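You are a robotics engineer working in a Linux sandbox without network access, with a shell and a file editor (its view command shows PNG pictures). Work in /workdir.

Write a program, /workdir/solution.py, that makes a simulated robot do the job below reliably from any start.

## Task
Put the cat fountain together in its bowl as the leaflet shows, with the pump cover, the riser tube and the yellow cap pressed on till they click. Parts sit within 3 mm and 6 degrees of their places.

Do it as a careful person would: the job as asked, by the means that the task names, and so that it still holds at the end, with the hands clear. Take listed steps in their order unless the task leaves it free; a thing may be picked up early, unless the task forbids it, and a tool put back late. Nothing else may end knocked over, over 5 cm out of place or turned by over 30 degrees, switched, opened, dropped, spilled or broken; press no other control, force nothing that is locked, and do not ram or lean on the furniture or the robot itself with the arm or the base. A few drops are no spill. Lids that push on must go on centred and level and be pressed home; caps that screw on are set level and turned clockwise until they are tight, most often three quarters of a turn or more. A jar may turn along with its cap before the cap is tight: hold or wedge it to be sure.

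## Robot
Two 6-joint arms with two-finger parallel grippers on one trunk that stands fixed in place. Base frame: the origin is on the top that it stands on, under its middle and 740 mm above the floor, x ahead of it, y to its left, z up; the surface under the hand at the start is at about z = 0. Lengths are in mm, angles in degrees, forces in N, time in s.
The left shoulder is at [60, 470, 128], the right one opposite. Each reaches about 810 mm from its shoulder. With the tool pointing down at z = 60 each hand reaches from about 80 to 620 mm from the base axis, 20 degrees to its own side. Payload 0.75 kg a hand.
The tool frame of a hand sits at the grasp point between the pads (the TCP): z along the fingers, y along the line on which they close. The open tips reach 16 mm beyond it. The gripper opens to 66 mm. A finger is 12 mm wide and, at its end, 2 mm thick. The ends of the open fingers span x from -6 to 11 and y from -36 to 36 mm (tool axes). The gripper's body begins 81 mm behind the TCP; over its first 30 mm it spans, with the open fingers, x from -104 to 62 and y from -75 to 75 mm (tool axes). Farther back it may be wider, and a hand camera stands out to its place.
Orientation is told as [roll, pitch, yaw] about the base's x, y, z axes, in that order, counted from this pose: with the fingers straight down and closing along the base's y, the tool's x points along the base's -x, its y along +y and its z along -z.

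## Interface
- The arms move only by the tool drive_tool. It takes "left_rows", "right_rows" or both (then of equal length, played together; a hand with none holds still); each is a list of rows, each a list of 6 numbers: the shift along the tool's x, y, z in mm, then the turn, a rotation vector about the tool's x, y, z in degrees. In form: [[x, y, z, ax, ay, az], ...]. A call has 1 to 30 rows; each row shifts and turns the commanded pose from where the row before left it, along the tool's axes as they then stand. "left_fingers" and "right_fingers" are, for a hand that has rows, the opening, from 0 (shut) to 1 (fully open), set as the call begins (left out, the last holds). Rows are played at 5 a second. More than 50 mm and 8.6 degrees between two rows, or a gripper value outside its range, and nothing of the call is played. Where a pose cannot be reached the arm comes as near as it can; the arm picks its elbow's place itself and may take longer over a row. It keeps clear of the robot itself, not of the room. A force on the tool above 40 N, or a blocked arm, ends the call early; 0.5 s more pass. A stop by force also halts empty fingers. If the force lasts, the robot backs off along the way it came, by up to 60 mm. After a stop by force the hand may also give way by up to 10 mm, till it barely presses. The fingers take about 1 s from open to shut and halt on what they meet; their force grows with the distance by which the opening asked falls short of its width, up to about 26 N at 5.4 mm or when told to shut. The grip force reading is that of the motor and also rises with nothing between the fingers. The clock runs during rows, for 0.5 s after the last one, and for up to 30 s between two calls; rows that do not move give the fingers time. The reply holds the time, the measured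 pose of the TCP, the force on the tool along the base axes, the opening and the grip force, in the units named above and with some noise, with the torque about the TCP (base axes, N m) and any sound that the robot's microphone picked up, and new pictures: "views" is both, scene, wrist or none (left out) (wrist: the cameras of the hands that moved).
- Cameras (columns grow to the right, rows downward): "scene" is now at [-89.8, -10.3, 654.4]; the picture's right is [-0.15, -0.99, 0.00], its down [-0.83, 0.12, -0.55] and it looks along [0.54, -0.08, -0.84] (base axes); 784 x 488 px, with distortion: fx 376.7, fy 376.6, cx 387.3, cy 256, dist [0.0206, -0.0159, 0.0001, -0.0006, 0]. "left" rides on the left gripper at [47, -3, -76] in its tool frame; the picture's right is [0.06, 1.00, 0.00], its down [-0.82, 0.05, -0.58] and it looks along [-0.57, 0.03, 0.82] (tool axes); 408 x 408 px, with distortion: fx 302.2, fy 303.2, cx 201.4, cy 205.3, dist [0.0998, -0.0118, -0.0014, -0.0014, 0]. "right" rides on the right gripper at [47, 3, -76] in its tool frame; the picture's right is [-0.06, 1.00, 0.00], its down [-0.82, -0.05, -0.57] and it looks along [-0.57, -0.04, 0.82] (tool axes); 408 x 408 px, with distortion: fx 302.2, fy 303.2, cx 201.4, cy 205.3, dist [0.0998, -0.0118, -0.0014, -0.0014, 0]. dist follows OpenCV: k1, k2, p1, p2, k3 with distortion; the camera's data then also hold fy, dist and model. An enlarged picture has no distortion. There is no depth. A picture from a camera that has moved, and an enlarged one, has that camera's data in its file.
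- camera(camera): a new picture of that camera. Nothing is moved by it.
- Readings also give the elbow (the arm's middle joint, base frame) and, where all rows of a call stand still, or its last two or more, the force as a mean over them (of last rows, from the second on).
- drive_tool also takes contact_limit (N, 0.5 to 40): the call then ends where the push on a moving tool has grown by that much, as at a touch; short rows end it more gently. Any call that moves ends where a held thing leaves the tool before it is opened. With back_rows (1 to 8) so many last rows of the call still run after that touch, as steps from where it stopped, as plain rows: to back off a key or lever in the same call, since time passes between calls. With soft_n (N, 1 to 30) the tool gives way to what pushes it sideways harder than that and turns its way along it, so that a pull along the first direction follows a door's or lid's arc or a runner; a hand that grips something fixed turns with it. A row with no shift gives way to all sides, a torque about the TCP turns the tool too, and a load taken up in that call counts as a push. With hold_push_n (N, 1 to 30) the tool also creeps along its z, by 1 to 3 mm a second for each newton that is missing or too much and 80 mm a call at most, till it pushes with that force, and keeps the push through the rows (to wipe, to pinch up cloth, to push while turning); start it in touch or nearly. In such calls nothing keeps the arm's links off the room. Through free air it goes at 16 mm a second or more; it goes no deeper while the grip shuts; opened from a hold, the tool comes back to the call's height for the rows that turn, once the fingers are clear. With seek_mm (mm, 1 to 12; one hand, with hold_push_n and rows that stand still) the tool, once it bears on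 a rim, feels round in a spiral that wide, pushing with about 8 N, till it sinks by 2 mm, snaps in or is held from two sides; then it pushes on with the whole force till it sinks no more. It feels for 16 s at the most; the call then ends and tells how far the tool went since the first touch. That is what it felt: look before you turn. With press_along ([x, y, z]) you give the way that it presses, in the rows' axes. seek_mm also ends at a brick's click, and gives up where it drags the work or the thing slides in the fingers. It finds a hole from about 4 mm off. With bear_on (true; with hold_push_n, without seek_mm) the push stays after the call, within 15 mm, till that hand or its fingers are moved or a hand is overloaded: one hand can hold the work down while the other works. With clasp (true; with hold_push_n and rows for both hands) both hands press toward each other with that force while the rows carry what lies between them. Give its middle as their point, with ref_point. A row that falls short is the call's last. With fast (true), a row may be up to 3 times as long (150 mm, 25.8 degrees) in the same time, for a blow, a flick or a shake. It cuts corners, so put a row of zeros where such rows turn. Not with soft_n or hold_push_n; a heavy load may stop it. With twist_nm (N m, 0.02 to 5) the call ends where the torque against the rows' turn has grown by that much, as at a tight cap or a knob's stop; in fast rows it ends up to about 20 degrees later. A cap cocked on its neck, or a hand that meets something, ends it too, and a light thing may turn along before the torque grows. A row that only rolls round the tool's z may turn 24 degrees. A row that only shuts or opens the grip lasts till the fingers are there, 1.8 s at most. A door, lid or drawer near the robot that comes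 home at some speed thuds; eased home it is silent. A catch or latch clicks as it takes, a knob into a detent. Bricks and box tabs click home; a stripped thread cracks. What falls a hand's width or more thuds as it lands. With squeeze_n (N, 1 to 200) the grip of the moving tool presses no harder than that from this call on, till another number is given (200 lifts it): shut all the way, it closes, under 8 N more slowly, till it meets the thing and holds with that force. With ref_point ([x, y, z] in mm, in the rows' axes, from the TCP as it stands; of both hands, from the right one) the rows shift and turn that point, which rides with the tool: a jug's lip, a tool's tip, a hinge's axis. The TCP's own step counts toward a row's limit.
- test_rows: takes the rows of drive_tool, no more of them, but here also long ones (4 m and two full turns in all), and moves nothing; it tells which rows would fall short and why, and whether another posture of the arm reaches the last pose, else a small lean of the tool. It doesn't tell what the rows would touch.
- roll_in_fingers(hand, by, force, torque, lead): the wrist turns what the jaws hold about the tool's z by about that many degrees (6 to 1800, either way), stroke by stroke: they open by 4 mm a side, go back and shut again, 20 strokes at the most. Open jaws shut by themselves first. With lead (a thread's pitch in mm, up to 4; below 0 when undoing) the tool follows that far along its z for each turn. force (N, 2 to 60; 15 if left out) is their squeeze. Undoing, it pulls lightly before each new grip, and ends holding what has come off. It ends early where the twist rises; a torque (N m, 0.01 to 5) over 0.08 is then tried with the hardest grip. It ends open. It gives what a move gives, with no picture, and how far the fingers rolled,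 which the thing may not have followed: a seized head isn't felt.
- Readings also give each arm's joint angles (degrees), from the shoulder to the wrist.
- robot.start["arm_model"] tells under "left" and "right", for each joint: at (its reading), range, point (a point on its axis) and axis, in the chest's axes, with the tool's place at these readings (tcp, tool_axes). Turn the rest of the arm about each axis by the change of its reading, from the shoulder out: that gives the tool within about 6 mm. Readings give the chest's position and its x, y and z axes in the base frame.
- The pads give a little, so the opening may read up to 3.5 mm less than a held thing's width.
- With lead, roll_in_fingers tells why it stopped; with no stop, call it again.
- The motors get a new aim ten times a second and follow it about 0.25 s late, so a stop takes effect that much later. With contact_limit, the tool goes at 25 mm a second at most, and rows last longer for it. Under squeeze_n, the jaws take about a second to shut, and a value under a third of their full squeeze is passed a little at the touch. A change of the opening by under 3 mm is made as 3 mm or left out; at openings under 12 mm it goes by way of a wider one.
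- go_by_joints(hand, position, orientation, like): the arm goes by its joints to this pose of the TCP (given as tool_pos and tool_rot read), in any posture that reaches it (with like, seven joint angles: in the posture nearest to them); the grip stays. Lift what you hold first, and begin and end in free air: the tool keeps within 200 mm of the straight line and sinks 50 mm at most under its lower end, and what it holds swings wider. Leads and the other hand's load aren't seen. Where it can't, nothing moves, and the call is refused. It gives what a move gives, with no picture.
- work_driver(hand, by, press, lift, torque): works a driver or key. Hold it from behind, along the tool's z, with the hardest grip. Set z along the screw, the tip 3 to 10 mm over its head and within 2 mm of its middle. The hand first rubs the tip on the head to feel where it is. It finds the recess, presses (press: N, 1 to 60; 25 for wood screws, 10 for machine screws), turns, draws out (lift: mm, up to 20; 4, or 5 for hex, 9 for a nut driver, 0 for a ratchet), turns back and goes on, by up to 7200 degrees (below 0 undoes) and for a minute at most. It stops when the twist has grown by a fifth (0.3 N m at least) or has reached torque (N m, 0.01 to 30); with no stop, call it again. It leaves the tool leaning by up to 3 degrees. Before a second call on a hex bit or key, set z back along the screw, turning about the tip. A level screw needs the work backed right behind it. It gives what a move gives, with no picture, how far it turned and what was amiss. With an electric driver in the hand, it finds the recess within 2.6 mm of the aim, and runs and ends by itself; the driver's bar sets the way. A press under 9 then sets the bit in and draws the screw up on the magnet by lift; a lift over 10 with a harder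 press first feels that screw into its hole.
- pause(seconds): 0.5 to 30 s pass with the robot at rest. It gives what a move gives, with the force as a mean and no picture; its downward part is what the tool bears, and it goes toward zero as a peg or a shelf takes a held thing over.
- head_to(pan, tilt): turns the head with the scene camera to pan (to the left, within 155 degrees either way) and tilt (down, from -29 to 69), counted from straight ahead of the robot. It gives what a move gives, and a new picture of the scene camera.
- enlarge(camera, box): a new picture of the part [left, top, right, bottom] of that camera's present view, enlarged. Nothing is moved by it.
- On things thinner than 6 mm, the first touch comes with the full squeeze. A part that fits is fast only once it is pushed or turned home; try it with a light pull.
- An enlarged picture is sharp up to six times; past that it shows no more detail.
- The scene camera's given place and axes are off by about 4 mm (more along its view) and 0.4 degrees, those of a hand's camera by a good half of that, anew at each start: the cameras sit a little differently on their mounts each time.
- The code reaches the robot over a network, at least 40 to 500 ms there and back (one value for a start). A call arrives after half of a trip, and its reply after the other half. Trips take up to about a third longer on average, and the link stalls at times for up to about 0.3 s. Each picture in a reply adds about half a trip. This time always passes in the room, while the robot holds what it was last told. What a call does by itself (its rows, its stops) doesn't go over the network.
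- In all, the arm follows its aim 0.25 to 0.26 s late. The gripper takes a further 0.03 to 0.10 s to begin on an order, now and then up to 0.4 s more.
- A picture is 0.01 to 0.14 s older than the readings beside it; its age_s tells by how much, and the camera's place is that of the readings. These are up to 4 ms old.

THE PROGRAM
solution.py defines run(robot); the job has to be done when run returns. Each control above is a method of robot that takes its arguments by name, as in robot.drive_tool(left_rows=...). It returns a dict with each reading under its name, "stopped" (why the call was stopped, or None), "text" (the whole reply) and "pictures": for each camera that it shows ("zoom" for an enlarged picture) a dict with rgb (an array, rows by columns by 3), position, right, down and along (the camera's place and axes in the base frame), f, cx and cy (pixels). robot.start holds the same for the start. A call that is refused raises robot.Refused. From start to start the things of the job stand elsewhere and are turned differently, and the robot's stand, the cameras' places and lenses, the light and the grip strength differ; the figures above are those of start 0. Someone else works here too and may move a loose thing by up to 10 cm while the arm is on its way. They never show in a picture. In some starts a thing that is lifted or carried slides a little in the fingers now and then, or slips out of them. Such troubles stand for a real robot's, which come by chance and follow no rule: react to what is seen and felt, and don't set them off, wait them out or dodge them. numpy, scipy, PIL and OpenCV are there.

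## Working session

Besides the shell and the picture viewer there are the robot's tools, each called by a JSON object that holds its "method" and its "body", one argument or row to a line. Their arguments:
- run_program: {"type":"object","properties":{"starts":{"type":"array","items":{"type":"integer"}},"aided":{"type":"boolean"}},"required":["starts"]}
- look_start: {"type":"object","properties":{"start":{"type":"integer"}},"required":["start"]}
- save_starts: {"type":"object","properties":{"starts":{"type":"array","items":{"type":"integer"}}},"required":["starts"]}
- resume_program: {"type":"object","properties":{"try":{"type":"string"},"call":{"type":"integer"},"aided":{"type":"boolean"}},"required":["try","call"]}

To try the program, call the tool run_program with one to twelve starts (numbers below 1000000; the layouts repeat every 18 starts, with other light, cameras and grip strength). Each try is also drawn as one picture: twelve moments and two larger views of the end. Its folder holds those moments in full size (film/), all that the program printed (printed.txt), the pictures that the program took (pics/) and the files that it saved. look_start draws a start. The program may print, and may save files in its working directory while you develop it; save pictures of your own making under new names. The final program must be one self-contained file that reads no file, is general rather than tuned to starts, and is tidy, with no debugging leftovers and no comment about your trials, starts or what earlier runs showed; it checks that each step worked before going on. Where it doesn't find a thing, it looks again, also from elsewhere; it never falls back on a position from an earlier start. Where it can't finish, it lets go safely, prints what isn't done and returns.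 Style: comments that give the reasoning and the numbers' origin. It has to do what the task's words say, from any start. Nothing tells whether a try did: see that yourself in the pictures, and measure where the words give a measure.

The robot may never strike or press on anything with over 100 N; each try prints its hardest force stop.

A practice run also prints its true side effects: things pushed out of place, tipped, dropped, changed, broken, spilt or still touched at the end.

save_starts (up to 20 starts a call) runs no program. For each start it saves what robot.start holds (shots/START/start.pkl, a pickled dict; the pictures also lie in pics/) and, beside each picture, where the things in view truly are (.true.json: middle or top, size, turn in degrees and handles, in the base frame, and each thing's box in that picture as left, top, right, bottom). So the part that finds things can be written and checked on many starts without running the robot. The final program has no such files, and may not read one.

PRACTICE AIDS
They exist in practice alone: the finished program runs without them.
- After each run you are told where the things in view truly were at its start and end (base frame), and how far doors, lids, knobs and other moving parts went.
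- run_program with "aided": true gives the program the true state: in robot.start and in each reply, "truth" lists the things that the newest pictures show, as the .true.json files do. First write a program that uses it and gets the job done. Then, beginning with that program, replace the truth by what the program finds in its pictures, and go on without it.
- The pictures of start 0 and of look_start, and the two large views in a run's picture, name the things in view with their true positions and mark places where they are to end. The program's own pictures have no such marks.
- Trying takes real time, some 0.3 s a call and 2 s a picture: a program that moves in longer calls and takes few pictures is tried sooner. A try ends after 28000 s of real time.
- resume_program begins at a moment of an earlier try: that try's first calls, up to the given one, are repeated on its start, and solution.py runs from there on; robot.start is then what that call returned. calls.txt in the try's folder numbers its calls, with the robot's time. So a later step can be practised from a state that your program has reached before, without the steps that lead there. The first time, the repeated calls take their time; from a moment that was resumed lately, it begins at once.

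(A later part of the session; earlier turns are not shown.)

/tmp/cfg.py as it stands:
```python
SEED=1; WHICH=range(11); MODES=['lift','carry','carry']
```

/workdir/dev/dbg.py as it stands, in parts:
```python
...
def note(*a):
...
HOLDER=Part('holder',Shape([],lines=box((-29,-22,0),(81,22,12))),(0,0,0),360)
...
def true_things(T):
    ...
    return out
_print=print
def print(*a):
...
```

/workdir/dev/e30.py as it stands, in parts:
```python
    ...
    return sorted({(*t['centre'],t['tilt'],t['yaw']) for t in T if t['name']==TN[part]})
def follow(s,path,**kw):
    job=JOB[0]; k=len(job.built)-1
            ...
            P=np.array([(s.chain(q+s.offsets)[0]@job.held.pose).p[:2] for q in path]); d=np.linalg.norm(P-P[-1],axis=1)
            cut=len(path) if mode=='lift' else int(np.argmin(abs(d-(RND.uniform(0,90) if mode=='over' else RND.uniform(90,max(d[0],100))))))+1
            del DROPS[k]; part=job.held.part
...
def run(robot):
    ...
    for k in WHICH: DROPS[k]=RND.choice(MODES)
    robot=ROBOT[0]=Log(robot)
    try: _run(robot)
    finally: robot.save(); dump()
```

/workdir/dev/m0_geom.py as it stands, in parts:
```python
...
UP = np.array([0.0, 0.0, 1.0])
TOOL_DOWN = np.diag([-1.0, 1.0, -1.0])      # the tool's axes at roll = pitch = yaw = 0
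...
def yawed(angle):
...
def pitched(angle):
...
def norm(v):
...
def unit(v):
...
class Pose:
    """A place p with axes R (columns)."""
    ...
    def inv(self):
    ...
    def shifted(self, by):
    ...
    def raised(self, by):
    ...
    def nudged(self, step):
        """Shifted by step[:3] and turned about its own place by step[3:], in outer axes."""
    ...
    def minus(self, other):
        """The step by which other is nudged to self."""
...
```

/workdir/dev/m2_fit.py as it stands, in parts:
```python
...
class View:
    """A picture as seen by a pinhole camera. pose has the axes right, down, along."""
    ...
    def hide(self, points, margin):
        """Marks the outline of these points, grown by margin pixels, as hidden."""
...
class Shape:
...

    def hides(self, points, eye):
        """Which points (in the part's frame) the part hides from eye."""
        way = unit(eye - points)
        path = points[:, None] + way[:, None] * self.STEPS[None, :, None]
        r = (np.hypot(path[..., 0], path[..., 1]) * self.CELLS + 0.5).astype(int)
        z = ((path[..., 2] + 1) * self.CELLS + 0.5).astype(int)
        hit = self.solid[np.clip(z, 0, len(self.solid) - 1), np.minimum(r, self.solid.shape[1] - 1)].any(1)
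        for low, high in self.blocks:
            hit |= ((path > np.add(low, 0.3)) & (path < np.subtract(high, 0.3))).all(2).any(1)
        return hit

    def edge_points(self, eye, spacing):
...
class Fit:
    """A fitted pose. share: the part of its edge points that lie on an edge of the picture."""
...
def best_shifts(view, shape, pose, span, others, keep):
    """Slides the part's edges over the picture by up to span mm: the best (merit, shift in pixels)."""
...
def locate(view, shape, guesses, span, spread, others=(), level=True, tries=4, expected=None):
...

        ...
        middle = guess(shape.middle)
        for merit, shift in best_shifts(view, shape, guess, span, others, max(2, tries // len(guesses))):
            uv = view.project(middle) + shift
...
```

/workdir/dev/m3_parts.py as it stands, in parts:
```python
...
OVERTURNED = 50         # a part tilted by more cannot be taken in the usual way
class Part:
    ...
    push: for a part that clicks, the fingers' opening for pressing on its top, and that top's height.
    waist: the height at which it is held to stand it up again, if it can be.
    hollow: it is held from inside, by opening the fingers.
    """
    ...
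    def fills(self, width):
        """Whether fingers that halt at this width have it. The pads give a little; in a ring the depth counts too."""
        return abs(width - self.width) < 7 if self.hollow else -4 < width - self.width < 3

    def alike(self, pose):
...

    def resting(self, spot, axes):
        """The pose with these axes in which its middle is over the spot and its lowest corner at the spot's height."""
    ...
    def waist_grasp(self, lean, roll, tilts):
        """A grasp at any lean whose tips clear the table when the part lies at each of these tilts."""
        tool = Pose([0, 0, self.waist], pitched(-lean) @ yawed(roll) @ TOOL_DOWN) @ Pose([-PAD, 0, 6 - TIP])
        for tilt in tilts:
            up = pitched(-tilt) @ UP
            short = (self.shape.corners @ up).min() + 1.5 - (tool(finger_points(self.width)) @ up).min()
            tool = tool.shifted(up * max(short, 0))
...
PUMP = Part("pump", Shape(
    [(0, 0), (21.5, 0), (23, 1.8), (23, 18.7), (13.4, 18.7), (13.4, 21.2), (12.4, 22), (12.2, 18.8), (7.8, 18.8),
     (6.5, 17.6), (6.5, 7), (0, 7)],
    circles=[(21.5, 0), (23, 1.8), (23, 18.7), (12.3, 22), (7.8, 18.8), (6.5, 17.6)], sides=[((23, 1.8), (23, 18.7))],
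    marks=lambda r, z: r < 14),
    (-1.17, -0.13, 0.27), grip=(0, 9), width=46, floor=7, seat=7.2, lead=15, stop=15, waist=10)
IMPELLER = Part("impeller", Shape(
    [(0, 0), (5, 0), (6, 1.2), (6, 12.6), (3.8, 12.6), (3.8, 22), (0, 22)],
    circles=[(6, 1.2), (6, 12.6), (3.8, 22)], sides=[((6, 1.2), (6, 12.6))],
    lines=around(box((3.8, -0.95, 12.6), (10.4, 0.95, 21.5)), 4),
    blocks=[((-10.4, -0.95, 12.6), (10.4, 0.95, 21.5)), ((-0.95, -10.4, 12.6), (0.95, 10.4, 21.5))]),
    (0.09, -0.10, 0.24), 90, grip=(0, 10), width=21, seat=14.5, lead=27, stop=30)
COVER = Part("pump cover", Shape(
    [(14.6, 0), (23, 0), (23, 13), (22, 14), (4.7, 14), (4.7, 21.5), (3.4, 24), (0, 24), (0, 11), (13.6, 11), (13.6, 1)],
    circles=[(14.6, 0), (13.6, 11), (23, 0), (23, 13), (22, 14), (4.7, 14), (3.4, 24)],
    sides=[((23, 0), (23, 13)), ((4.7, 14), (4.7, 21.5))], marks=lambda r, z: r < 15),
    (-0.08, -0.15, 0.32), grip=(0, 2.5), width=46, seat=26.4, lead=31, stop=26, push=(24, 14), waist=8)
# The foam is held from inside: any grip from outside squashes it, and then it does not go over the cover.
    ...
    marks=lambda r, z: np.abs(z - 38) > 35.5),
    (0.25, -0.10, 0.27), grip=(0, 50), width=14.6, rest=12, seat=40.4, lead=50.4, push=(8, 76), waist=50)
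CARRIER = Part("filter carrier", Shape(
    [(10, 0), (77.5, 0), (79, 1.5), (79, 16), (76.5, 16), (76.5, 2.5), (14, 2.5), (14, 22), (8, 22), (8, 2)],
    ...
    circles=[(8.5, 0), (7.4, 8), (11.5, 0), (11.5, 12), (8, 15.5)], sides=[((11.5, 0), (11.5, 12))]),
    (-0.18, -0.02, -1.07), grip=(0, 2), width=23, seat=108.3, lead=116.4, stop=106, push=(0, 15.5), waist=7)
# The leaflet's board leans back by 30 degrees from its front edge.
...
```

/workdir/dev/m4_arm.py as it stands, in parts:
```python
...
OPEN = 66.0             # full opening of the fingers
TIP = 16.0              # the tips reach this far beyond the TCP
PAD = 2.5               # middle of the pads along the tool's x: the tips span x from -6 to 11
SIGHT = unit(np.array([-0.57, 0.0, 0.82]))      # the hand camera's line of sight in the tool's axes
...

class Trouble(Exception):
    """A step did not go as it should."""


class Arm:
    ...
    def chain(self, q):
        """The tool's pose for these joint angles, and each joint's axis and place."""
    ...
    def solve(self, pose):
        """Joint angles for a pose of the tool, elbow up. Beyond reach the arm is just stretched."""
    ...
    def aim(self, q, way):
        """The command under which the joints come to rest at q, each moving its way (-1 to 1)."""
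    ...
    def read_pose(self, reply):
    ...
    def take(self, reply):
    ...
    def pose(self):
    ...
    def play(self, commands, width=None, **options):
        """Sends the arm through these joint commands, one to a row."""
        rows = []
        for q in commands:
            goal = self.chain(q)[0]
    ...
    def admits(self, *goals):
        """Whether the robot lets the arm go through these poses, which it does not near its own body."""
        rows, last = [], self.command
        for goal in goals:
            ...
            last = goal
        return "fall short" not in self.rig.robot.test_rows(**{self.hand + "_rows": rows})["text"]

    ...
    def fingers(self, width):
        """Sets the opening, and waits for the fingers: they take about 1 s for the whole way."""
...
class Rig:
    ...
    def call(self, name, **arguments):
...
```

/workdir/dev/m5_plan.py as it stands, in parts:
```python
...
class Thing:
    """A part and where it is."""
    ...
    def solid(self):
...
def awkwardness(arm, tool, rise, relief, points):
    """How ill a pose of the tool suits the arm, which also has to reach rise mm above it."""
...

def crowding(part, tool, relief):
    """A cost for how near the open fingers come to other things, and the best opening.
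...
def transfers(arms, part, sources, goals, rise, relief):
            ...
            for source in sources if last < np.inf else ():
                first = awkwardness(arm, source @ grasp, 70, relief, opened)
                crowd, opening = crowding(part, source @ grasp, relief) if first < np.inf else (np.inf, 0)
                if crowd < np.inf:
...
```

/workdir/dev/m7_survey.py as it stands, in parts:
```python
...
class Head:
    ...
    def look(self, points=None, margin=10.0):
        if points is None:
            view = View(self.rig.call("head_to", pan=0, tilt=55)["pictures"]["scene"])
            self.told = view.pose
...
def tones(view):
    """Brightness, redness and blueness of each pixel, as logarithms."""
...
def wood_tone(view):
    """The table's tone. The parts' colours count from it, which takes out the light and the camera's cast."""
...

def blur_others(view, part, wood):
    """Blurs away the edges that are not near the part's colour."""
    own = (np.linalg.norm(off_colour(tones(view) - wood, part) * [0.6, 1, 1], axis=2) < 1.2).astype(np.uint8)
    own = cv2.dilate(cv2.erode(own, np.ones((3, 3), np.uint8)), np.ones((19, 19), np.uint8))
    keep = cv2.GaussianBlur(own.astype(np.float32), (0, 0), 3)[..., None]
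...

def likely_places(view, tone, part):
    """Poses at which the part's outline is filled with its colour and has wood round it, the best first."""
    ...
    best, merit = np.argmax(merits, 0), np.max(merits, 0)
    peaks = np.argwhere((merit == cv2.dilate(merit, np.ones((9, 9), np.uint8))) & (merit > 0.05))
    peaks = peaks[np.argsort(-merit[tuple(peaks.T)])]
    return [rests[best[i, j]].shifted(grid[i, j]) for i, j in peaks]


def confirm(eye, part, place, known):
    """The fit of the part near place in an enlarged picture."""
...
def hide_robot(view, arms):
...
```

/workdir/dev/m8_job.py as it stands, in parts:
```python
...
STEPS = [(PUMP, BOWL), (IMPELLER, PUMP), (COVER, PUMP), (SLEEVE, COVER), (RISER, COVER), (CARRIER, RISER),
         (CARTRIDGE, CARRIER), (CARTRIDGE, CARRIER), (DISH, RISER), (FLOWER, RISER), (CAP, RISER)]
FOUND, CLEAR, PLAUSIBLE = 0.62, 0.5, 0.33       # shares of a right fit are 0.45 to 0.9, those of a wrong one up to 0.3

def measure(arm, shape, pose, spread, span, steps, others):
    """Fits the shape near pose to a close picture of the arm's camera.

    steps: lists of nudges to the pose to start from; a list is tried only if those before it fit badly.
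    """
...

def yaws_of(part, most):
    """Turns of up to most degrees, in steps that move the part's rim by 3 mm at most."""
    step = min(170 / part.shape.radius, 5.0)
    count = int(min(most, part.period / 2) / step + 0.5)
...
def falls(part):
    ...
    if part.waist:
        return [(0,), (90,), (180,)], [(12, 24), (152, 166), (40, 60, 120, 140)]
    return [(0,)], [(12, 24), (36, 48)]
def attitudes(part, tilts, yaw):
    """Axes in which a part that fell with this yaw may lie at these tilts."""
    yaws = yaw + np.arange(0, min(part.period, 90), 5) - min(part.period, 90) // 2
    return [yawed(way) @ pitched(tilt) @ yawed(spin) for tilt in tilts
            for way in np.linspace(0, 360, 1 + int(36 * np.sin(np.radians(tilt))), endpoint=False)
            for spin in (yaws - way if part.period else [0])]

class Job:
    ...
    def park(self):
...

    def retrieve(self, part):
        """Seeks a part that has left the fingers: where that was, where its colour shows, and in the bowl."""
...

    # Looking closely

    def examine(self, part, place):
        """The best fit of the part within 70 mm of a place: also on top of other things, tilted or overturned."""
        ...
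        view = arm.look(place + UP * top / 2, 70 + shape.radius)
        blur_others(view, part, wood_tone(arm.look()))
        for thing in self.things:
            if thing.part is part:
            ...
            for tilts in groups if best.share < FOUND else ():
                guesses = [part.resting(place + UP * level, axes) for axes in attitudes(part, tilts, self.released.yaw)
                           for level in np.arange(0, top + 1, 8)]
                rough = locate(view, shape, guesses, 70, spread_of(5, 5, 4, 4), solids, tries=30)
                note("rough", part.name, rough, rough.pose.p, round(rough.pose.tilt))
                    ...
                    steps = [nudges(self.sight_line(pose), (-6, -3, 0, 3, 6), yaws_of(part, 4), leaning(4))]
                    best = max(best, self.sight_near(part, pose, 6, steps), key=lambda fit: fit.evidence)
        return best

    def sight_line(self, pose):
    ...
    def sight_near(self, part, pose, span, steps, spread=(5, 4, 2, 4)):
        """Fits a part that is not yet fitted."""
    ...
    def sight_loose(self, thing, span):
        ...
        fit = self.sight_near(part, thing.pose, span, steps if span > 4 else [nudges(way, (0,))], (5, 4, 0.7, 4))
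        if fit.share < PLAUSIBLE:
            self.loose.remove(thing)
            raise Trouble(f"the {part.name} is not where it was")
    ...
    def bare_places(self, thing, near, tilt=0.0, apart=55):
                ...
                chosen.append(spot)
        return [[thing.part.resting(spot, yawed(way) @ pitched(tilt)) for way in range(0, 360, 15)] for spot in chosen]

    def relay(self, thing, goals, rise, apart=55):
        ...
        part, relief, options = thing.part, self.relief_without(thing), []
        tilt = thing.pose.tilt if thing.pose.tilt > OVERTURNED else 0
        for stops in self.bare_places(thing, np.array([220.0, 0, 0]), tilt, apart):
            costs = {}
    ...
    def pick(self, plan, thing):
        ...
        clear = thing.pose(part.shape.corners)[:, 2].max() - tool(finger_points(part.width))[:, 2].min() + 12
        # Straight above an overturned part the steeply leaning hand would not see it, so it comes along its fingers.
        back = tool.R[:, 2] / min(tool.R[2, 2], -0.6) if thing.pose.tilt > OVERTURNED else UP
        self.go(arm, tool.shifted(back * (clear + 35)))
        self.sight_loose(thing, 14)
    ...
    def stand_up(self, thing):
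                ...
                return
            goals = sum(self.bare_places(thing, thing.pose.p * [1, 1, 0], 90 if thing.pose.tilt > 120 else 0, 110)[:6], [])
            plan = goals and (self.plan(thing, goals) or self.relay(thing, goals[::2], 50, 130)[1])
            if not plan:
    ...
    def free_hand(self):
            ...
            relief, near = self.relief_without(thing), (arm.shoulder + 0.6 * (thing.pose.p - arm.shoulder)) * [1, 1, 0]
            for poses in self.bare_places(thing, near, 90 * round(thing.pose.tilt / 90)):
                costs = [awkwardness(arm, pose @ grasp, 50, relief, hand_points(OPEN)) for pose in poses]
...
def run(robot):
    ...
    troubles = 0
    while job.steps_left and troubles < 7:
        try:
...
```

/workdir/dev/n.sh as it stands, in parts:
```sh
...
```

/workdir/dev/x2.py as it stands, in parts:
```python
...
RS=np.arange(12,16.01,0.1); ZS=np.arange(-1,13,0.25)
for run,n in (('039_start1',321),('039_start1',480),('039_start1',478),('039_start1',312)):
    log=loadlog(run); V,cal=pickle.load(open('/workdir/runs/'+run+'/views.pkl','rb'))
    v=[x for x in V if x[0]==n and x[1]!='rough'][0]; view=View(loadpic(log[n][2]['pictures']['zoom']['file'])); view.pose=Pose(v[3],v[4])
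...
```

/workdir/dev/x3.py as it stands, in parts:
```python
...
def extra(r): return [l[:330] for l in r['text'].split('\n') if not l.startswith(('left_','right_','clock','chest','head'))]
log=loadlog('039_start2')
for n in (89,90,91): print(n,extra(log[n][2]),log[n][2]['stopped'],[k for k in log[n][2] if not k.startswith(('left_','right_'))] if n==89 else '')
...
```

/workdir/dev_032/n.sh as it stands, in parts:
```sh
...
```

```bash
cd /workdir/dev; cat > x4.py <<'EOF'
from lib import *
exec(open('dbg.py').read().split('_print=print')[0])
import inspect,re
src=open('m7_survey.py').read(); src=src[src.index('def likely_places'):src.index('def confirm')].replace("return [rests[best[i, j]].shifted(grid[i, j]) for i, j in peaks]","return [(grid[i,j][:2].astype(int).tolist(),round(float(merit[i,j]),2)) for i,j in peaks]"); exec(src)
ims=[]
for run,n0,part in (('039_start2',225,IMPELLER),('039_start4',146,IMPELLER),('039_start1',288,COVER),('039_start2',61,PUMP)):
    log=loadlog(run); V,cal=pickle.load(open('/workdir/runs/'+run+'/views.pkl','rb')); rig=rig_of(log,cal)
    n=[k for k in range(n0,len(log)) if log[k][0]=='head_to'][2]; r=log[n][2]
    for a in rig.arms: a.take(dict(r,pictures={}))
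    view=View(loadpic(r['pictures']['scene']['file'])); hide_robot(view,rig.arms); tone=tones(view)-wood_tone(view)
    T=true_things(r['truth'])
    for t in T:
        if t.part is not part and t.part is not HOLDER: view.hide(t.pose(t.part.shape.corners),2)
    print(run,[t.pose.p for t in T if t.part is part],likely_places(view,tone,part)[:6])
    im=view.rgb.copy(); im[view.hidden>0]//=2; ims.append(im)
grid(ims[:2],cols=2)
EOF
python3 x4.py
```

```text
039_start2 [array([412.,  49.,  -9.])] [([417, 45], 0.56), ([480, 81], 0.26), ([15, -54], 0.25), ([453, -318], 0.22), ([219, 189], 0.21), ([357, 78], 0.2)]
039_start4 [array([174.,  14.,  -9.])] [([168, 15], 0.57), ([480, 204], 0.24), ([480, -195], 0.24), ([21, 54], 0.21), ([3, 57], 0.21), ([477, 165], 0.15)]
039_start1 [array([ 213., -133.,    0.])] [([208, -138], 0.64), ([534, 114], 0.23), ([515, -272], 0.21), ([530, -199], 0.16), ([729, 390], 0.15), ([729, -510], 0.15)]
039_start2 [array([ 113., -150.,    0.])] [([116, -153], 0.84), ([158, 424], 0.37), ([104, 375], 0.33), ([223, 658], 0.26), ([246, 658], 0.22), ([51, -27], 0.22)]
```

View /workdir/pics/a.png

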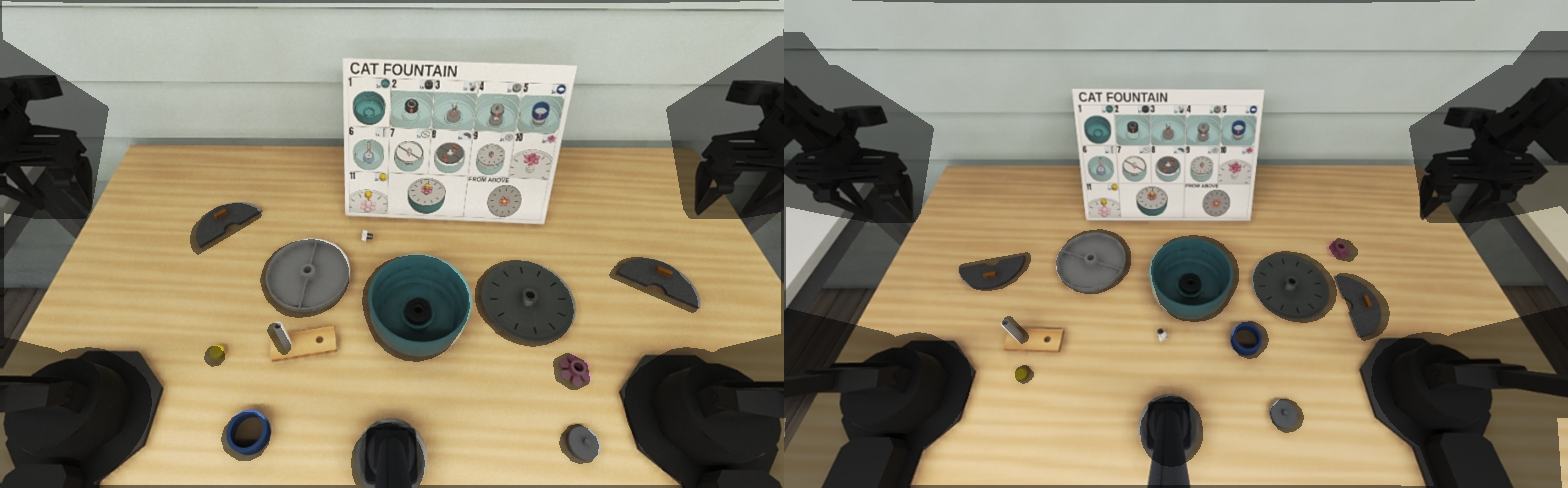

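```bash
cd /workdir/dev; cat > /tmp/p.py <<'EOF'
from sub import *
sub('m2_fit.py',
('''    def hides(self, points, eye):
        """Which points (in the part's frame) the part hides from eye."""
        way = unit(eye - points)
        path = points[:, None] + way[:, None] * self.STEPS[None, :, None]
        r = (np.hypot(path[..., 0], path[..., 1]) * self.CELLS + 0.5).astype(int)
        z = ((path[..., 2] + 1) * self.CELLS + 0.5).astype(int)
        hit = self.solid[np.clip(z, 0, len(self.solid) - 1), np.minimum(r, self.solid.shape[1] - 1)].any(1)
        for low, high in self.blocks:
            hit |= ((path > np.add(low, 0.3)) & (path < np.subtract(high, 0.3))).all(2).any(1)
        return hit
''','''    def contains(self, points):
        """Which points (in the part's frame) lie inside it."""
        r = (np.hypot(points[..., 0], points[..., 1]) * self.CELLS + 0.5).astype(int)
        z = ((points[..., 2] + 1) * self.CELLS + 0.5).astype(int)
        inside = self.solid[np.clip(z, 0, len(self.solid) - 1), np.minimum(r, self.solid.shape[1] - 1)] > 0
        for low, high in self.blocks:
            inside |= ((points > np.add(low, 0.3)) & (points < np.subtract(high, 0.3))).all(-1)
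        return inside

    def hides(self, points, eye):
        """Which points (in the part's frame) the part hides from eye."""
        return self.contains(points[:, None] + unit(eye - points)[:, None] * self.STEPS[None, :, None]).any(1)
'''))
f='m3_parts.py'
sub(f,
("""    [(14.6, 0), (23, 0), (23, 13), (22, 14), (4.7, 14), (4.7, 21.5), (3.4, 24), (0, 24), (0, 11), (13.6, 11), (13.6, 1)],
    circles=[(14.6, 0), (13.6, 11), (23, 0)""","""    [(15.1, 0), (23, 0), (23, 13), (22, 14), (4.7, 14), (4.7, 21.5), (3.4, 24), (0, 24), (0, 11), (14, 11), (14, 1)],
    circles=[(15.1, 0), (14, 1), (14, 11), (23, 0)"""),
("((4.7, 14), (4.7, 21.5))], marks=lambda r, z: r < 15)","((4.7, 14), (4.7, 21.5))], marks=lambda r, z: r < 16)"),
("    waist: the height at which it is held to stand it up again, if it can be.\n",
 "    waist: if it can be stood up again, the height and width of the grip for that, and its tilt on its side.\n"),
("stop=15, waist=10)","stop=15, waist=(10, 46, 90))"),("push=(24, 14), waist=8)","push=(24, 14), waist=(8, 46, 90))"),
("push=(8, 76), waist=50)","push=(8, 76),\n    waist=(50, 14.6, 90))"),("push=(0, 15.5), waist=7)","push=(0, 15.5), waist=(7, 23, 90))"),
("seat=14.5, lead=27, stop=30)","seat=14.5, lead=27, stop=30, waist=(16, 16, 80))"),
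("""        return abs(width - self.width) < 7 if self.hollow else -4 < width - self.width < 3
""","""        if self.hollow:
            return abs(width - self.width) < 7
        return (self.waist[1] if self.waist else self.width) - 4 < width < self.width + 3
"""),
("""    def resting(self, spot, axes):""","""    def tipped(self, tilt):
        \"\"\"Its axes when it has tipped over toward x. The impeller then lies on two of its blades.\"\"\"
        return pitched(tilt) @ yawed(self.period / 2)

    def resting(self, spot, axes):"""),
("""        tool = Pose([0, 0, self.waist], pitched(-lean) @ yawed(roll) @ TOOL_DOWN) @ Pose([-PAD, 0, 6 - TIP])
        for tilt in tilts:
            up = pitched(-tilt) @ UP
""","""        tool = Pose(UP * self.waist[0], self.tipped(lean).T @ yawed(roll) @ TOOL_DOWN) @ Pose([-PAD, 0, 6 - TIP])
        for tilt in tilts:
            up = self.tipped(tilt)[2]
"""))
f='m4_arm.py'
between(f,'        rows = []\n        for q in commands:','    def follow(','''        goals = [self.command]
        for q in commands:
            last, step = goals[-1], self.chain(np.clip(q, *RANGES))[0].minus(goals[-1])
            pieces = int(max(norm(step[:3]) / 48, norm(step[3:]) / 8.3)) + 1      # a row's limits
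            goals += [last.nudged(step * (k + 1) / pieces) for k in range(pieces)]
        if width is not None:
            options[self.hand + "_fingers"] = float(np.clip(width / OPEN, 0, 1))
        views = options.pop("views", "none")
        for k in range(1, len(goals), 30):
            options[self.hand + "_rows"] = rows_through(self.command, *goals[k:k + 30])
            reply = self.rig.call("drive_tool", views=views if k + 30 >= len(goals) else "none", **options)
            self.command = goals[k:k + 30][-1]
            # After a stop, or a row that fell short, the robot counts on from a command of its own.
            if reply["stopped"] or "out of reach" in reply["text"] and norm(self.read_pose(reply).p - self.command.p) > 15:
                self.command, self.command_known = self.chain(self.aim(self.q, 0.0))[0], False
                raise Trouble(f"the {self.hand} arm was stopped: {reply['stopped'] or 'out of reach'}")
        return reply

''')
between(f,'        rows, last = [], self.command','        return "fall short"','''        rows = rows_through(self.command, *(self.chain(self.aim(self.solve(goal) - self.offsets, 0.0))[0] for goal in goals))
''')
sub(f,("""

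class Trouble(Exception):""","""RANGES = np.array([(-172, -101, 5, -172, -102, -172), (172, 67, 175, 172, 123, 172)])     # 3 degrees inside arm_model's


def rows_through(*poses):
    \"\"\"The rows that take the tool from the first pose through the others.\"\"\"
    return [(b.minus(a).reshape(2, 3) @ a.R).ravel().tolist() for a, b in zip(poses, poses[1:])]


class Trouble(Exception):"""))
f='m5_plan.py'
sub(f,("""def crowding(part""","""def way_back(tool, source):
    \"\"\"The way from which the tool comes to a part: from above, but along its fingers if it would not see it from there.\"\"\"
    if source.tilt > OVERTURNED and tool.R[2] @ SIGHT > -0.4:
        return tool.R[:, 2] / min(tool.R[2, 2], -0.6)
    return UP


def crowding(part"""),
("""                first = awkwardness(arm, source @ grasp, 70, relief, opened)
                crowd, opening = crowding(part, source @ grasp, relief) if""","""                tool = source @ grasp
                first = max(awkwardness(arm, tool.shifted(way_back(tool, source) * back), 70 - back, relief, opened)
                            for back in ((0, 70) if source.tilt > OVERTURNED else (0,)))
                crowd, opening = crowding(part, tool, relief) if"""))
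f='m7_survey.py'
sub(f,("def blur_others(view, part, wood):","def blur_others(view, part, wood, reach):"),
("are not near the part's colour.","are not within reach pixels of the part's colour."),
("np.ones((19, 19), np.uint8))","np.ones((2 * reach + 1,) * 2, np.uint8))"),
("def likely_places(view, tone, part):","def likely_places(view, tone, part, least=0.05):"),("(merit > 0.05))","(merit > least))"))
f='m8_job.py'
sub(f,("""        return [(0,), (90,), (180,)],""","""        return [(0,), (part.waist[2],), (180,)],"""),
("    yaws = yaw + np.arange(0, min(part.period, 90), 5) - min(part.period, 90) // 2\n","    yaws = yaw + yaws_of(part, 45, 15)\n"),
("(yaws - way if part.period else [0])]","yaws - way * bool(part.period)]"),
("def yaws_of(part, most):","def yaws_of(part, most, longest=5.0):"),("step = min(170 / part.shape.radius, 5.0)","step = min(170 / part.shape.radius, longest)"),
("""        blur_others(view, part, wood_tone(arm.look()))
""","""        # The impeller's magnet is not white like the rest of it.
        blur_others(view, part, wood_tone(arm.look()), 32 if part is IMPELLER else 9)
"""),
("""                    best = max(best, self.sight_near(part, pose, 6, steps), key=lambda fit: fit.evidence)
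        return best
""","""                    fit = self.sight_near(part, pose, 6, steps)
                    if fit.evidence > best.evidence and self.has_room(part, fit.pose):
                        best = fit
        return best

    def has_room(self, part, pose):
        \"\"\"Whether the part can be there; a fit to the edges of some other part lies inside that.\"\"\"
        corners = pose.raised(3)(part.shape.corners)
        return corners[:, 2].min() > -2 and all(thing.part.shape.contains(thing.pose.inv()(corners)).mean() < 0.1 for thing in self.things)
"""),
("""        # Straight above an overturned part the steeply leaning hand would not see it, so it comes along its fingers.
        back = tool.R[:, 2] / min(tool.R[2, 2], -0.6) if thing.pose.tilt > OVERTURNED else UP
""","""        back = way_back(tool, thing.pose)
"""),
("""        if fit.share < PLAUSIBLE:
            self.loose.remove(thing)""","""        # An overturned part shows the camera its shaded side.
        if fit.share < (PLAUSIBLE if thing.pose.tilt < OVERTURNED else 0.25):
            self.loose.remove(thing)"""),
("yawed(way) @ pitched(tilt)) for way in range(0, 360, 15)]","yawed(way) @ thing.part.tipped(tilt)) for way in range(0, 360, 15)]"),
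("""            goals = sum(self.bare_places(thing, thing.pose.p * [1, 1, 0], 90 if thing.pose.tilt > 120 else 0, 110)[:6], [])
""","""            tilt = thing.part.waist[2] if thing.pose.tilt > 120 else 0
            goals = sum(self.bare_places(thing, thing.pose.p * [1, 1, 0], tilt, 110)[:6], [])
"""),
("""        tilt = thing.pose.tilt if thing.pose.tilt > OVERTURNED else 0
        for stops in self.bare_places(thing, np.array([220.0, 0, 0]), tilt, apart):""","""        tilt = part.nearest_rest(thing.pose.tilt)
        for stops in self.bare_places(thing, np.array([220.0, 0, 0]), tilt, apart):"""),
("self.bare_places(thing, near, 90 * round(thing.pose.tilt / 90))","self.bare_places(thing, near, thing.part.nearest_rest(thing.pose.tilt))"))
sub('m3_parts.py',("    def tipped(self, tilt):",'''    def nearest_rest(self, tilt):
        """Of the tilts at which it stays lying on the table, the nearest."""
        return 0 if tilt < OVERTURNED or not self.waist else 180 if tilt > 135 else self.waist[2]

    def tipped(self, tilt):'''))
between(f,'    def retrieve(self','    # Looking closely','''    def spots(self, eye, part, least):
        """Where this camera shows the part's colour on the table, with at least this merit."""
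        view = eye.look()
        hide_robot(view, [arm for arm in self.rig.arms if arm is not eye])
        tone = tones(view) - wood_tone(view)
        for thing in self.things:
            view.hide(thing.pose(thing.part.shape.corners), 2)
        return [pose(part.shape.middle) for pose in likely_places(view, tone, part, least)[:2]]

    def retrieve(self, part):
        """Seeks a part that has left the fingers: where its colour shows clearly, where it fell, and in the bowl."""
        def places():
            yield from self.spots(self.head, part, 0.4)
            yield self.released(part.shape.middle)
            yield from self.spots(self.arm, part, 0.3)
            yield self.built[0].pose.p
            yield from self.spots(self.arm, part, 0.3)
            self.park()
            yield from self.spots(self.head, part, 0.1)

        best, seen = Fit(self.released), []
        for place in places():
            if all(norm((place - other)[:2]) > 45 for other in seen):
                seen.append(place)
                best = max(best, self.examine(part, place * [1, 1, 0]), key=lambda fit: fit.evidence)
            if best.share > FOUND:
                break
        if best.share > 0.45:
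            self.loose.append(Thing(part, best.pose))

''')
sub('e30.py',("RND.uniform(0,90) if mode=='over'","RND.choice([0,0,RND.uniform(0,90)]) if mode=='over'"),("    robot=ROBOT[0]=Log(robot)\n","    robot=ROBOT[0]=Log(robot)\n"))
sub('m8_job.py',("troubles < 7:","troubles < PATIENCE:"),("\n\n\ndef measure(","\nPATIENCE = 7        # so many setbacks in a row end the job\n\n\ndef measure("))
EOF
PYTHONPATH=. python3 /tmp/p.py; echo "SEED=2; WHICH=range(11); MODES=['over']; PATIENCE=4" > /tmp/cfg.py; ./mk.sh e30.py /tmp/cfg.py; grep -n "def attitudes" -A8 m8_job.py; python3 tplan.py 2 7
```

```text
52:def attitudes(part, tilts, yaw):
53-    """Axes in which a part that fell with this yaw may lie at these tilts."""
54-    yaws = yaw + yaws_of(part, 45, 15)
55-    return [yawed(way) @ pitched(tilt) @ yawed(spin) for tilt in tilts
56-            for way in np.linspace(0, 360, 1 + int(36 * np.sin(np.radians(tilt))), endpoint=False)
57-            for spin in yaws - way * bool(part.period)]
58-
59-
60-class Job:
 2 r 0 c0  r 0 c1  r 0 c0  l 5 c3  l10 c5  l10 c7  l 5 c9  r 0 c3  r 0 c0  r 0 c0  l10 c5  1
 7 r 0 c0  l15 c17(17) r 0 c0  l 0 c1  l 0 c0  l 0 c1  r 0 c10 l 5 c5  r 0 c2  r 0 c2  l 0 c0  4
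```

```bash
cd /workdir/dev; cat > /tmp/p.py <<'EOF'
from sub import *
f='m8_job.py'
sub(f,("    yaws = yaw + yaws_of(part, 45, 15)\n","    yaws = yaw + np.arange(0, min(part.period, 90) or 1, np.clip(170 / part.shape.radius, 5, 15)) - min(part.period, 90) / 2\n"),
("def yaws_of(part, most, longest=5.0):","def yaws_of(part, most):"),("step = min(170 / part.shape.radius, longest)","step = min(170 / part.shape.radius, 5.0)"),
("""                guesses = [part.resting(place + UP * level, axes) for axes in attitudes(part, tilts, self.released.yaw)
                           for level in np.arange(0, top + 1, 8)]
""","""                guesses = [part.resting(place + UP * level, axes) for axes in attitudes(part, tilts, self.released.yaw)
                           for level in np.arange(0, top + 1, 8 if tilts == (0,) else 16)]
"""))
sub('m2_fit.py',("""        for merit, shift in best_shifts(view, shape, guess, span, others, max""","""        # What hides the part at the guess says nothing about places far from it.
        for merit, shift in best_shifts(view, shape, guess, span, others if span < 50 else (), max"""))
EOF
PYTHONPATH=. python3 /tmp/p.py; ./mk.sh e30.py /tmp/cfg.py
cat > h.sh <<'EOF'
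#!/bin/bash
# summary of a harness run
for d in /workdir/runs/$1_*; do echo "== $(basename $d)"; grep -E '>>>|TURN|RELAY|FOUND' $d/notes.txt | grep -v injected | cut -c1-${2:-110}; done
EOF
chmod +x h.sh; PYTHONPATH=. python3 -c "
from sub import *
sub('m8_job.py',('        if best.share > 0.45:\n','        note(\"FOUND\", round(best.share, 2), best.pose(part.shape.middle), round(best.pose.tilt))\n        if best.share > 0.45:\n'))"; ./mk.sh e30.py /tmp/cfg.py
```

```text
(no output)
```

{"method": "run_program", "body": {
  "starts": [1,2,4],
  "aided": true
}}

```text
start 1: the program ran to its end; ended at 1122 s after 457 calls; force stops 0; side effects: none; picture: runs/040_start1/film.png
truly, at the start (base frame, mm): fountain bowl middle [331.0, -12.0, 36.0], turned -88.0 degrees; fountain pump middle [64.0, -137.0, 11.0], turned -38.0 degrees; impeller middle [195.0, 31.0, 11.0], turned -134.0 degrees; foam sleeve middle [2.0, 129.0, 13.0], turned -44.0 degrees; filter carrier middle [365.0, 180.0, 11.0], turned 86.0 degrees; filter cartridge middle [440.0, -404.0, 10.0], turned -58.0 degrees; filter cartridge middle [370.0, 385.0, 10.0], turned -73.0 degrees; drinking dish middle [365.0, -205.0, 11.0], turned -90.0 degrees; fountain flower middle [83.0, -333.0, 9.0], turned 150.0 degrees; pump cover middle [194.0, -211.0, 12.0], turned 69.0 degrees; riser tube middle [220.0, 264.0, 50.0], turned -80.0 degrees; bubbler cap middle [275.0, 443.0, 8.0], turned 27.0 degrees; drying holder middle [224.0, 238.0, 14.0], turned -80.0 degrees; leaflet middle [626.0, -78.0, 133.0], turned -91.0 degrees
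truly, at the end (base frame, mm): fountain bowl middle [331.0, -12.0, 36.0], turned -88.0 degrees; fountain pump middle [332.0, -12.0, 19.0], turned -85.0 degrees; foam sleeve middle [2.0, 129.0, 13.0], turned -44.0 degrees; filter carrier middle [365.0, 180.0, 11.0], turned 86.0 degrees; filter cartridge middle [440.0, -404.0, 10.0], turned -58.0 degrees; filter cartridge middle [370.0, 385.0, 10.0], turned -73.0 degrees; drinking dish middle [365.0, -205.0, 11.0], turned -90.0 degrees; fountain flower middle [83.0, -333.0, 9.0], turned 150.0 degrees; pump cover middle [194.0, -211.0, 12.0], turned 69.0 degrees; riser tube middle [220.0, 264.0, 50.0], turned -80.0 degrees; bubbler cap middle [275.0, 443.0, 8.0], turned 27.0 degrees; drying holder middle [224.0, 238.0, 14.0], turned -80.0 degrees
59 DROP pump over [329. -15.  98.] 1 -> [(332.0, -12.0, 19.0, 0, -85.0)]
59 Trouble: injected
112 DROP impeller over [285.   4. 107.] 47 -> [(277.0, 3.0, 16.0, 79, -104.0)]
112 Trouble: injected
229 Trouble: the impeller is nowhere to be seen
345 Trouble: the impeller is nowhere to be seen
456 Trouble: the impeller is nowhere to be seen
457 Not fitted: impeller, pump cover, foam sleeve, riser tube, filter carrier, filter cartridge, filter cartridge, drinking dish, flower, yellow cap

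start 2: the program ran to its end; ended at 388 s after 191 calls; force stops 0; side effects: none; picture: runs/040_start2/film.png
truly, at the start (base frame, mm): fountain bowl middle [236.0, -47.0, 36.0], turned -101.0 degrees; fountain pump middle [84.0, -200.0, 11.0], turned 50.0 degrees; impeller middle [381.0, -60.0, 11.0], turned 6.0 degrees; foam sleeve middle [35.0, 212.0, 13.0], turned -106.0 degrees; filter carrier middle [320.0, 158.0, 11.0], turned 175.0 degrees; filter cartridge middle [320.0, -517.0, 10.0], turned -121.0 degrees; filter cartridge middle [459.0, 356.0, 10.0], turned -48.0 degrees; drinking dish middle [269.0, -252.0, 11.0], turned -90.0 degrees; fountain flower middle [137.0, -306.0, 9.0], turned 175.0 degrees; pump cover middle [25.0, -287.0, 12.0], turned 172.0 degrees; riser tube middle [174.0, 176.0, 50.0], turned -80.0 degrees; bubbler cap middle [162.0, 294.0, 8.0], turned 108.0 degrees; leaflet middle [556.0, -117.0, 133.0], turned -93.0 degrees; drying holder middle [179.0, 150.0, 14.0], turned -80.0 degrees
truly, at the end (base frame, mm): fountain bowl middle [236.0, -47.0, 36.0], turned -101.0 degrees; fountain pump middle [236.0, -47.0, 19.0], turned 12.0 degrees; impeller middle [219.0, 8.0, 16.0], turned 70.0 degrees; foam sleeve middle [35.0, 212.0, 13.0], turned -106.0 degrees; filter carrier middle [320.0, 158.0, 11.0], turned 175.0 degrees; filter cartridge middle [320.0, -517.0, 10.0], turned -121.0 degrees; filter cartridge middle [459.0, 356.0, 10.0], turned -48.0 degrees; drinking dish middle [269.0, -252.0, 11.0], turned -90.0 degrees; fountain flower middle [137.0, -306.0, 9.0], turned 175.0 degrees; pump cover middle [25.0, -287.0, 12.0], turned 172.0 degrees; riser tube middle [174.0, 176.0, 50.0], turned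 -80.0 degrees; bubbler cap middle [162.0, 294.0, 8.0], turned 108.0 degrees; drying holder middle [179.0, 150.0, 14.0], turned -80.0 degrees
61 DROP pump over [235. -47.  98.] 1 -> [(236.0, -47.0, 19.0, 0, 12.0)]
61 Trouble: injected
113 DROP impeller over [236. -47.  97.] 1 -> [(219.0, 8.0, 16.0, 80, 70.0)]
113 Trouble: injected
164 Trouble: the impeller is overturned and cannot be stood up
178 Trouble: the impeller is overturned and cannot be stood up
191 Trouble: the impeller is overturned and cannot be stood up
191 Not fitted: impeller, pump cover, foam sleeve, riser tube, filter carrier, filter cartridge, filter cartridge, drinking dish, flower, yellow cap

start 4: the program ran to its end; ended at 2319 s after 1213 calls; force stops 0; side effects: none; picture: runs/040_start4/film.png
truly, at the start (base frame, mm): fountain bowl middle [285.0, -48.0, 36.0], turned -90.0 degrees; fountain pump middle [81.0, -298.0, 11.0], turned -144.0 degrees; impeller middle [71.0, 165.0, 11.0], turned 42.0 degrees; foam sleeve middle [144.0, -178.0, 13.0], turned 16.0 degrees; filter carrier middle [354.0, 179.0, 11.0], turned 69.0 degrees; filter cartridge middle [242.0, -419.0, 10.0], turned -177.0 degrees; filter cartridge middle [320.0, 401.0, 10.0], turned 104.0 degrees; drinking dish middle [289.0, -272.0, 11.0], turned -87.0 degrees; fountain flower middle [387.0, -411.0, 9.0], turned -105.0 degrees; pump cover middle [23.0, -203.0, 12.0], turned -160.0 degrees; riser tube middle [165.0, 296.0, 50.0], turned -92.0 degrees; bubbler cap middle [95.0, 278.0, 8.0], turned -151.0 degrees; leaflet middle [578.0, -1.0, 133.0], turned -90.0 degrees; drying holder middle [164.0, 270.0, 14.0], turned -92.0 degrees
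truly, at the end (base frame, mm): 
34 Trouble: the left hand's pictures of the bowl do not agree
92 DROP pump over [198. -28.  97.] 1 -> [(193.0, -25.0, 19.0, 0, -150.0)]
92 Trouble: injected
145 DROP impeller over [200. -25. 100.] 2 -> [(139.0, -46.0, 16.0, 80, -67.0)]
145 Trouble: injected
258 Trouble: the impeller is nowhere to be seen
431 DROP pump cover over [199. -28.  98.] 1 -> [(193.0, -25.0, 39.0, 0, -177.0)]
431 Trouble: injected
490 DROP foam sleeve over [200. -28. 106.] 3 -> [(194.0, -25.0, 28.0, 0, 18.0)]
490 Trouble: injected
534 DROP riser tube over [197. -27. 122.] 2 -> [(193.0, -25.0, 79.0, 0, -67.0)]
534 Trouble: injected
595 DROP filter carrier over [230.  -0. 150.] 40 -> [(337.0, 94.0, 11.0, 0, 96.0)]
595 Trouble: injected
687 DROP filter cartridge over [235. -16. 145.] 38 -> [(229.0, -15.0, 57.0, 0, -75.0), (320.0, 401.0, 10.0, 0, 104.0)]
687 Trouble: injected
727 DROP filter cartridge over [160. -35. 145.] 40 -> [(154.0, -33.0, 57.0, 0, 104.0), (229.0, -15.0, 57.0, 0, -75.0)]
727 Trouble: injected
766 DROP drinking dish over [198. -26. 148.] 1 -> [(192.0, -26.0, 77.0, 0, -45.0)]
766 Trouble: injected
809 DROP flower over [238. -58. 138.] 50 -> [(231.0, -55.0, 81.0, 3, -50.0)]
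809 Trouble: injected
882 DROP yellow cap over [163.  62. 111.] 97 -> [(150.0, 65.0, 8.0, 180, -134.0)]
882 Trouble: injected
1012 Trouble: the yellow cap does not go in
1118 Trouble: the yellow cap does not go in
1204 Trouble: the yellow cap does not go in
1213 Not fitted: yellow cap
```

```bash
cd /workdir/dev; ./h.sh 040 | grep -v -E 'DROP|Not fitted'; ./n.sh 040_start1 112 175 | grep -v rim | sed 's/d\[0. 0. 0. 0. 0. 0.\]//' | head -40
```

```text
== 040_start1
86 FOUND 0.71 [329.3 -12.6 17.5] 0
168 FOUND 0.0 [284.4 5.4 104.9] 0
229 >>> Trouble: the impeller is nowhere to be seen
285 FOUND 0.42 [268.4 5.5 18.5] 164
345 >>> Trouble: the impeller is nowhere to be seen
398 FOUND 0.0 [284.4 5.4 104.9] 0
456 >>> Trouble: the impeller is nowhere to be seen
== 040_start2
89 FOUND 0.63 [235.7 -45.4 19.7] 1
164 FOUND 0.62 [218.4 9.2 16.8] 79
164 >>> Trouble: the impeller is overturned and cannot be stood up
178 >>> Trouble: the impeller is overturned and cannot be stood up
191 >>> Trouble: the impeller is overturned and cannot be stood up
== 040_start4
34 >>> Trouble: the left hand's pictures of the bowl do not agree
119 FOUND 0.69 [198.5 -25.6 18.3] 0
195 FOUND 0.0 [199.4 -26.4 99.6] 0
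258 >>> Trouble: the impeller is nowhere to be seen
280 FOUND 0.66 [144.8 -46.2 16.3] 79
293 TURN left 32 76 80 [450.5 62.8 5.7]
327 TURN left 27 40 0 [460. 260. 0.]
454 FOUND 0.83 [198.2 -26. 39.5] 0
510 FOUND 0.91 [199.1 -25.4 27.4] 0
557 FOUND 0.77 [198.2 -26.1 80.8] 0
626 FOUND 0.53 [341.5 94.5 11. ] 4
705 FOUND 0.76 [235.4 -14.8 53.1] 1
745 FOUND 0.73 [160. -33.1 54.9] 0
783 FOUND 0.82 [198.3 -26. 74.1] 0
825 FOUND 0.81 [236.4 -56. 80.2] 2
899 FOUND 0.72 [155.5 63.3 11.6] 0
907 RELAY yellow cap 54 27.846726469077325
1012 >>> Trouble: the yellow cap does not go in
1118 >>> Trouble: the yellow cap does not go in
1204 >>> Trouble: the yellow cap does not go in
112 >>> DROP impeller over [285.   4. 107.] 47 -> [(277.0, 3.0, 16.0, 79, -104.0)]
112 >>> Trouble: injected
135 rough impeller 0.44/62  [263.2 8.8 7.8] 3
136 examine impeller 0.30/147 d[-1.2 -4.7 -0.3 2.4 -1.3 -0.7]
136 rough impeller 0.54/53  [311.2 80.8 7. ] 87
137 examine impeller 0.52/157 d[ 2. 0.3 -2.7 0.3 0.4 -0.1]
137 rough impeller 0.42/51  [270.3 3.3 21. ] 175
138 examine impeller 0.38/90 d[ 0.2 5.4 -2.1 1. -4.9 5.3]
138 rough impeller 0.50/50  [260.7 -0.4 17.2] 15
139 examine impeller 0.46/123 d[-0.9 1.3 -3.8 -2.4 3.5 1.8]
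139 rough impeller 0.46/53  [251.8 -1.1 39.2] 151
140 examine impeller 0.28/157 d[-0.1 -2. -2.1 -3.1 1.4 0.7]
140 rough impeller 0.32/62  [249.3 6.2 2.2] 56
146 rough impeller 0.26/51  [302.9 71.7 48.6] 2
146 rough impeller 0.42/37  [305.8 67.4 55.8] 79
147 examine impeller 0.13/172 d[ 1.7 -3.9 1.7 0.7 3.6 -6.2]
147 rough impeller 0.63/32  [325. -15. 36.2] 179
148 examine impeller 0.43/212 d[ 1.5 -1.5 4.5 7.4 -4. -1.5]
148 rough impeller 0.34/59  [310.3 83. 50.8] 26
149 examine impeller 0.11/249 d[-0.6 -0.1 0.5 -1. 0.6 2.3]
149 rough impeller 0.39/41  [300.7 101. 38.1] 148
150 examine impeller 0.32/161 d[-1.9 -0.2 -0.4 0.5 -0.6 1.2]
150 rough impeller 0.82/19  [315. 83.2 19.9] 57
151 examine impeller 0.36/51 d[-0.3 0.1 -0.2 0.4 -0.9 -0.3]
158 rough impeller 0.24/133  [-107.5 179.9 0.4] 7
158 rough impeller 0.45/95  [-108.8 198.4 21.6] 78
159 examine impeller 0.35/274 d[-0.3 -0.1 -0.7 -0. 1.5 -0.4]
159 rough impeller 0.27/95  [-120.9 99.5 21.6] 177
159 rough impeller 0.29/110  [-111.4 165.6 16.4] 24
159 rough impeller 0.28/89  [-105.4 162. 41.1] 151
159 rough impeller 0.42/119  [-107.1 163.2 27.9] 62
160 examine impeller 0.25/326 d[ 1. 0.8 1.9 0.9 -0.1 -0.4]
164 rough impeller 0.33/102  [-40.6 -30.3 -2. ] 6
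165 examine impeller 0.24/271 d[ 2.1 -0.4 6.4 -1.7 1. 1.1]
165 rough impeller 0.43/82  [-95.8 8.1 6.9] 68
166 examine impeller 0.34/259 d[ 0.9 2.3 1.9 0.5 0.6 -0.7]
166 rough impeller 0.32/82  [-35. -45. 21.7] 177
166 rough impeller 0.33/93  [-38.1 -24.9 -1.5] 14
167 examine impeller 0.21/281 d[ 4.3 -1.8 -2.5 -4.7 -0.6 6.4]
167 rough impeller 0.39/96  [ 6.2 5.6 24.6] 155
```

```bash
cd /workdir/dev; ./n.sh 040_start4 890 900 | grep -v rim | sed 's/d\[0. 0. 0. 0. 0. 0.\]//'; python3 f.py 040_start1:135,137 040_start2:164 040_start4:896,897,898,899 
```

```text
896 rough yellow cap 0.71/78  [155.3 63.5 6.1] 4
897 examine yellow cap 0.72/253 d[ 0.2 -0.2 -2.3 4.1 1.5 -0.1]
897 rough yellow cap 0.37/66  [153.7 56.5 7.3] 93
898 examine yellow cap 0.25/218 d[1.6 1.8 1.8 0. 4. 0.9]
898 rough yellow cap 0.71/95  [155.3 63.4 16.1] 179
899 examine yellow cap 0.58/308 d[ 0.2 -0.1 -0.2 1.1 -0.1 -0. ]
899 FOUND 0.72 [155.5 63.3 11.6] 0
```

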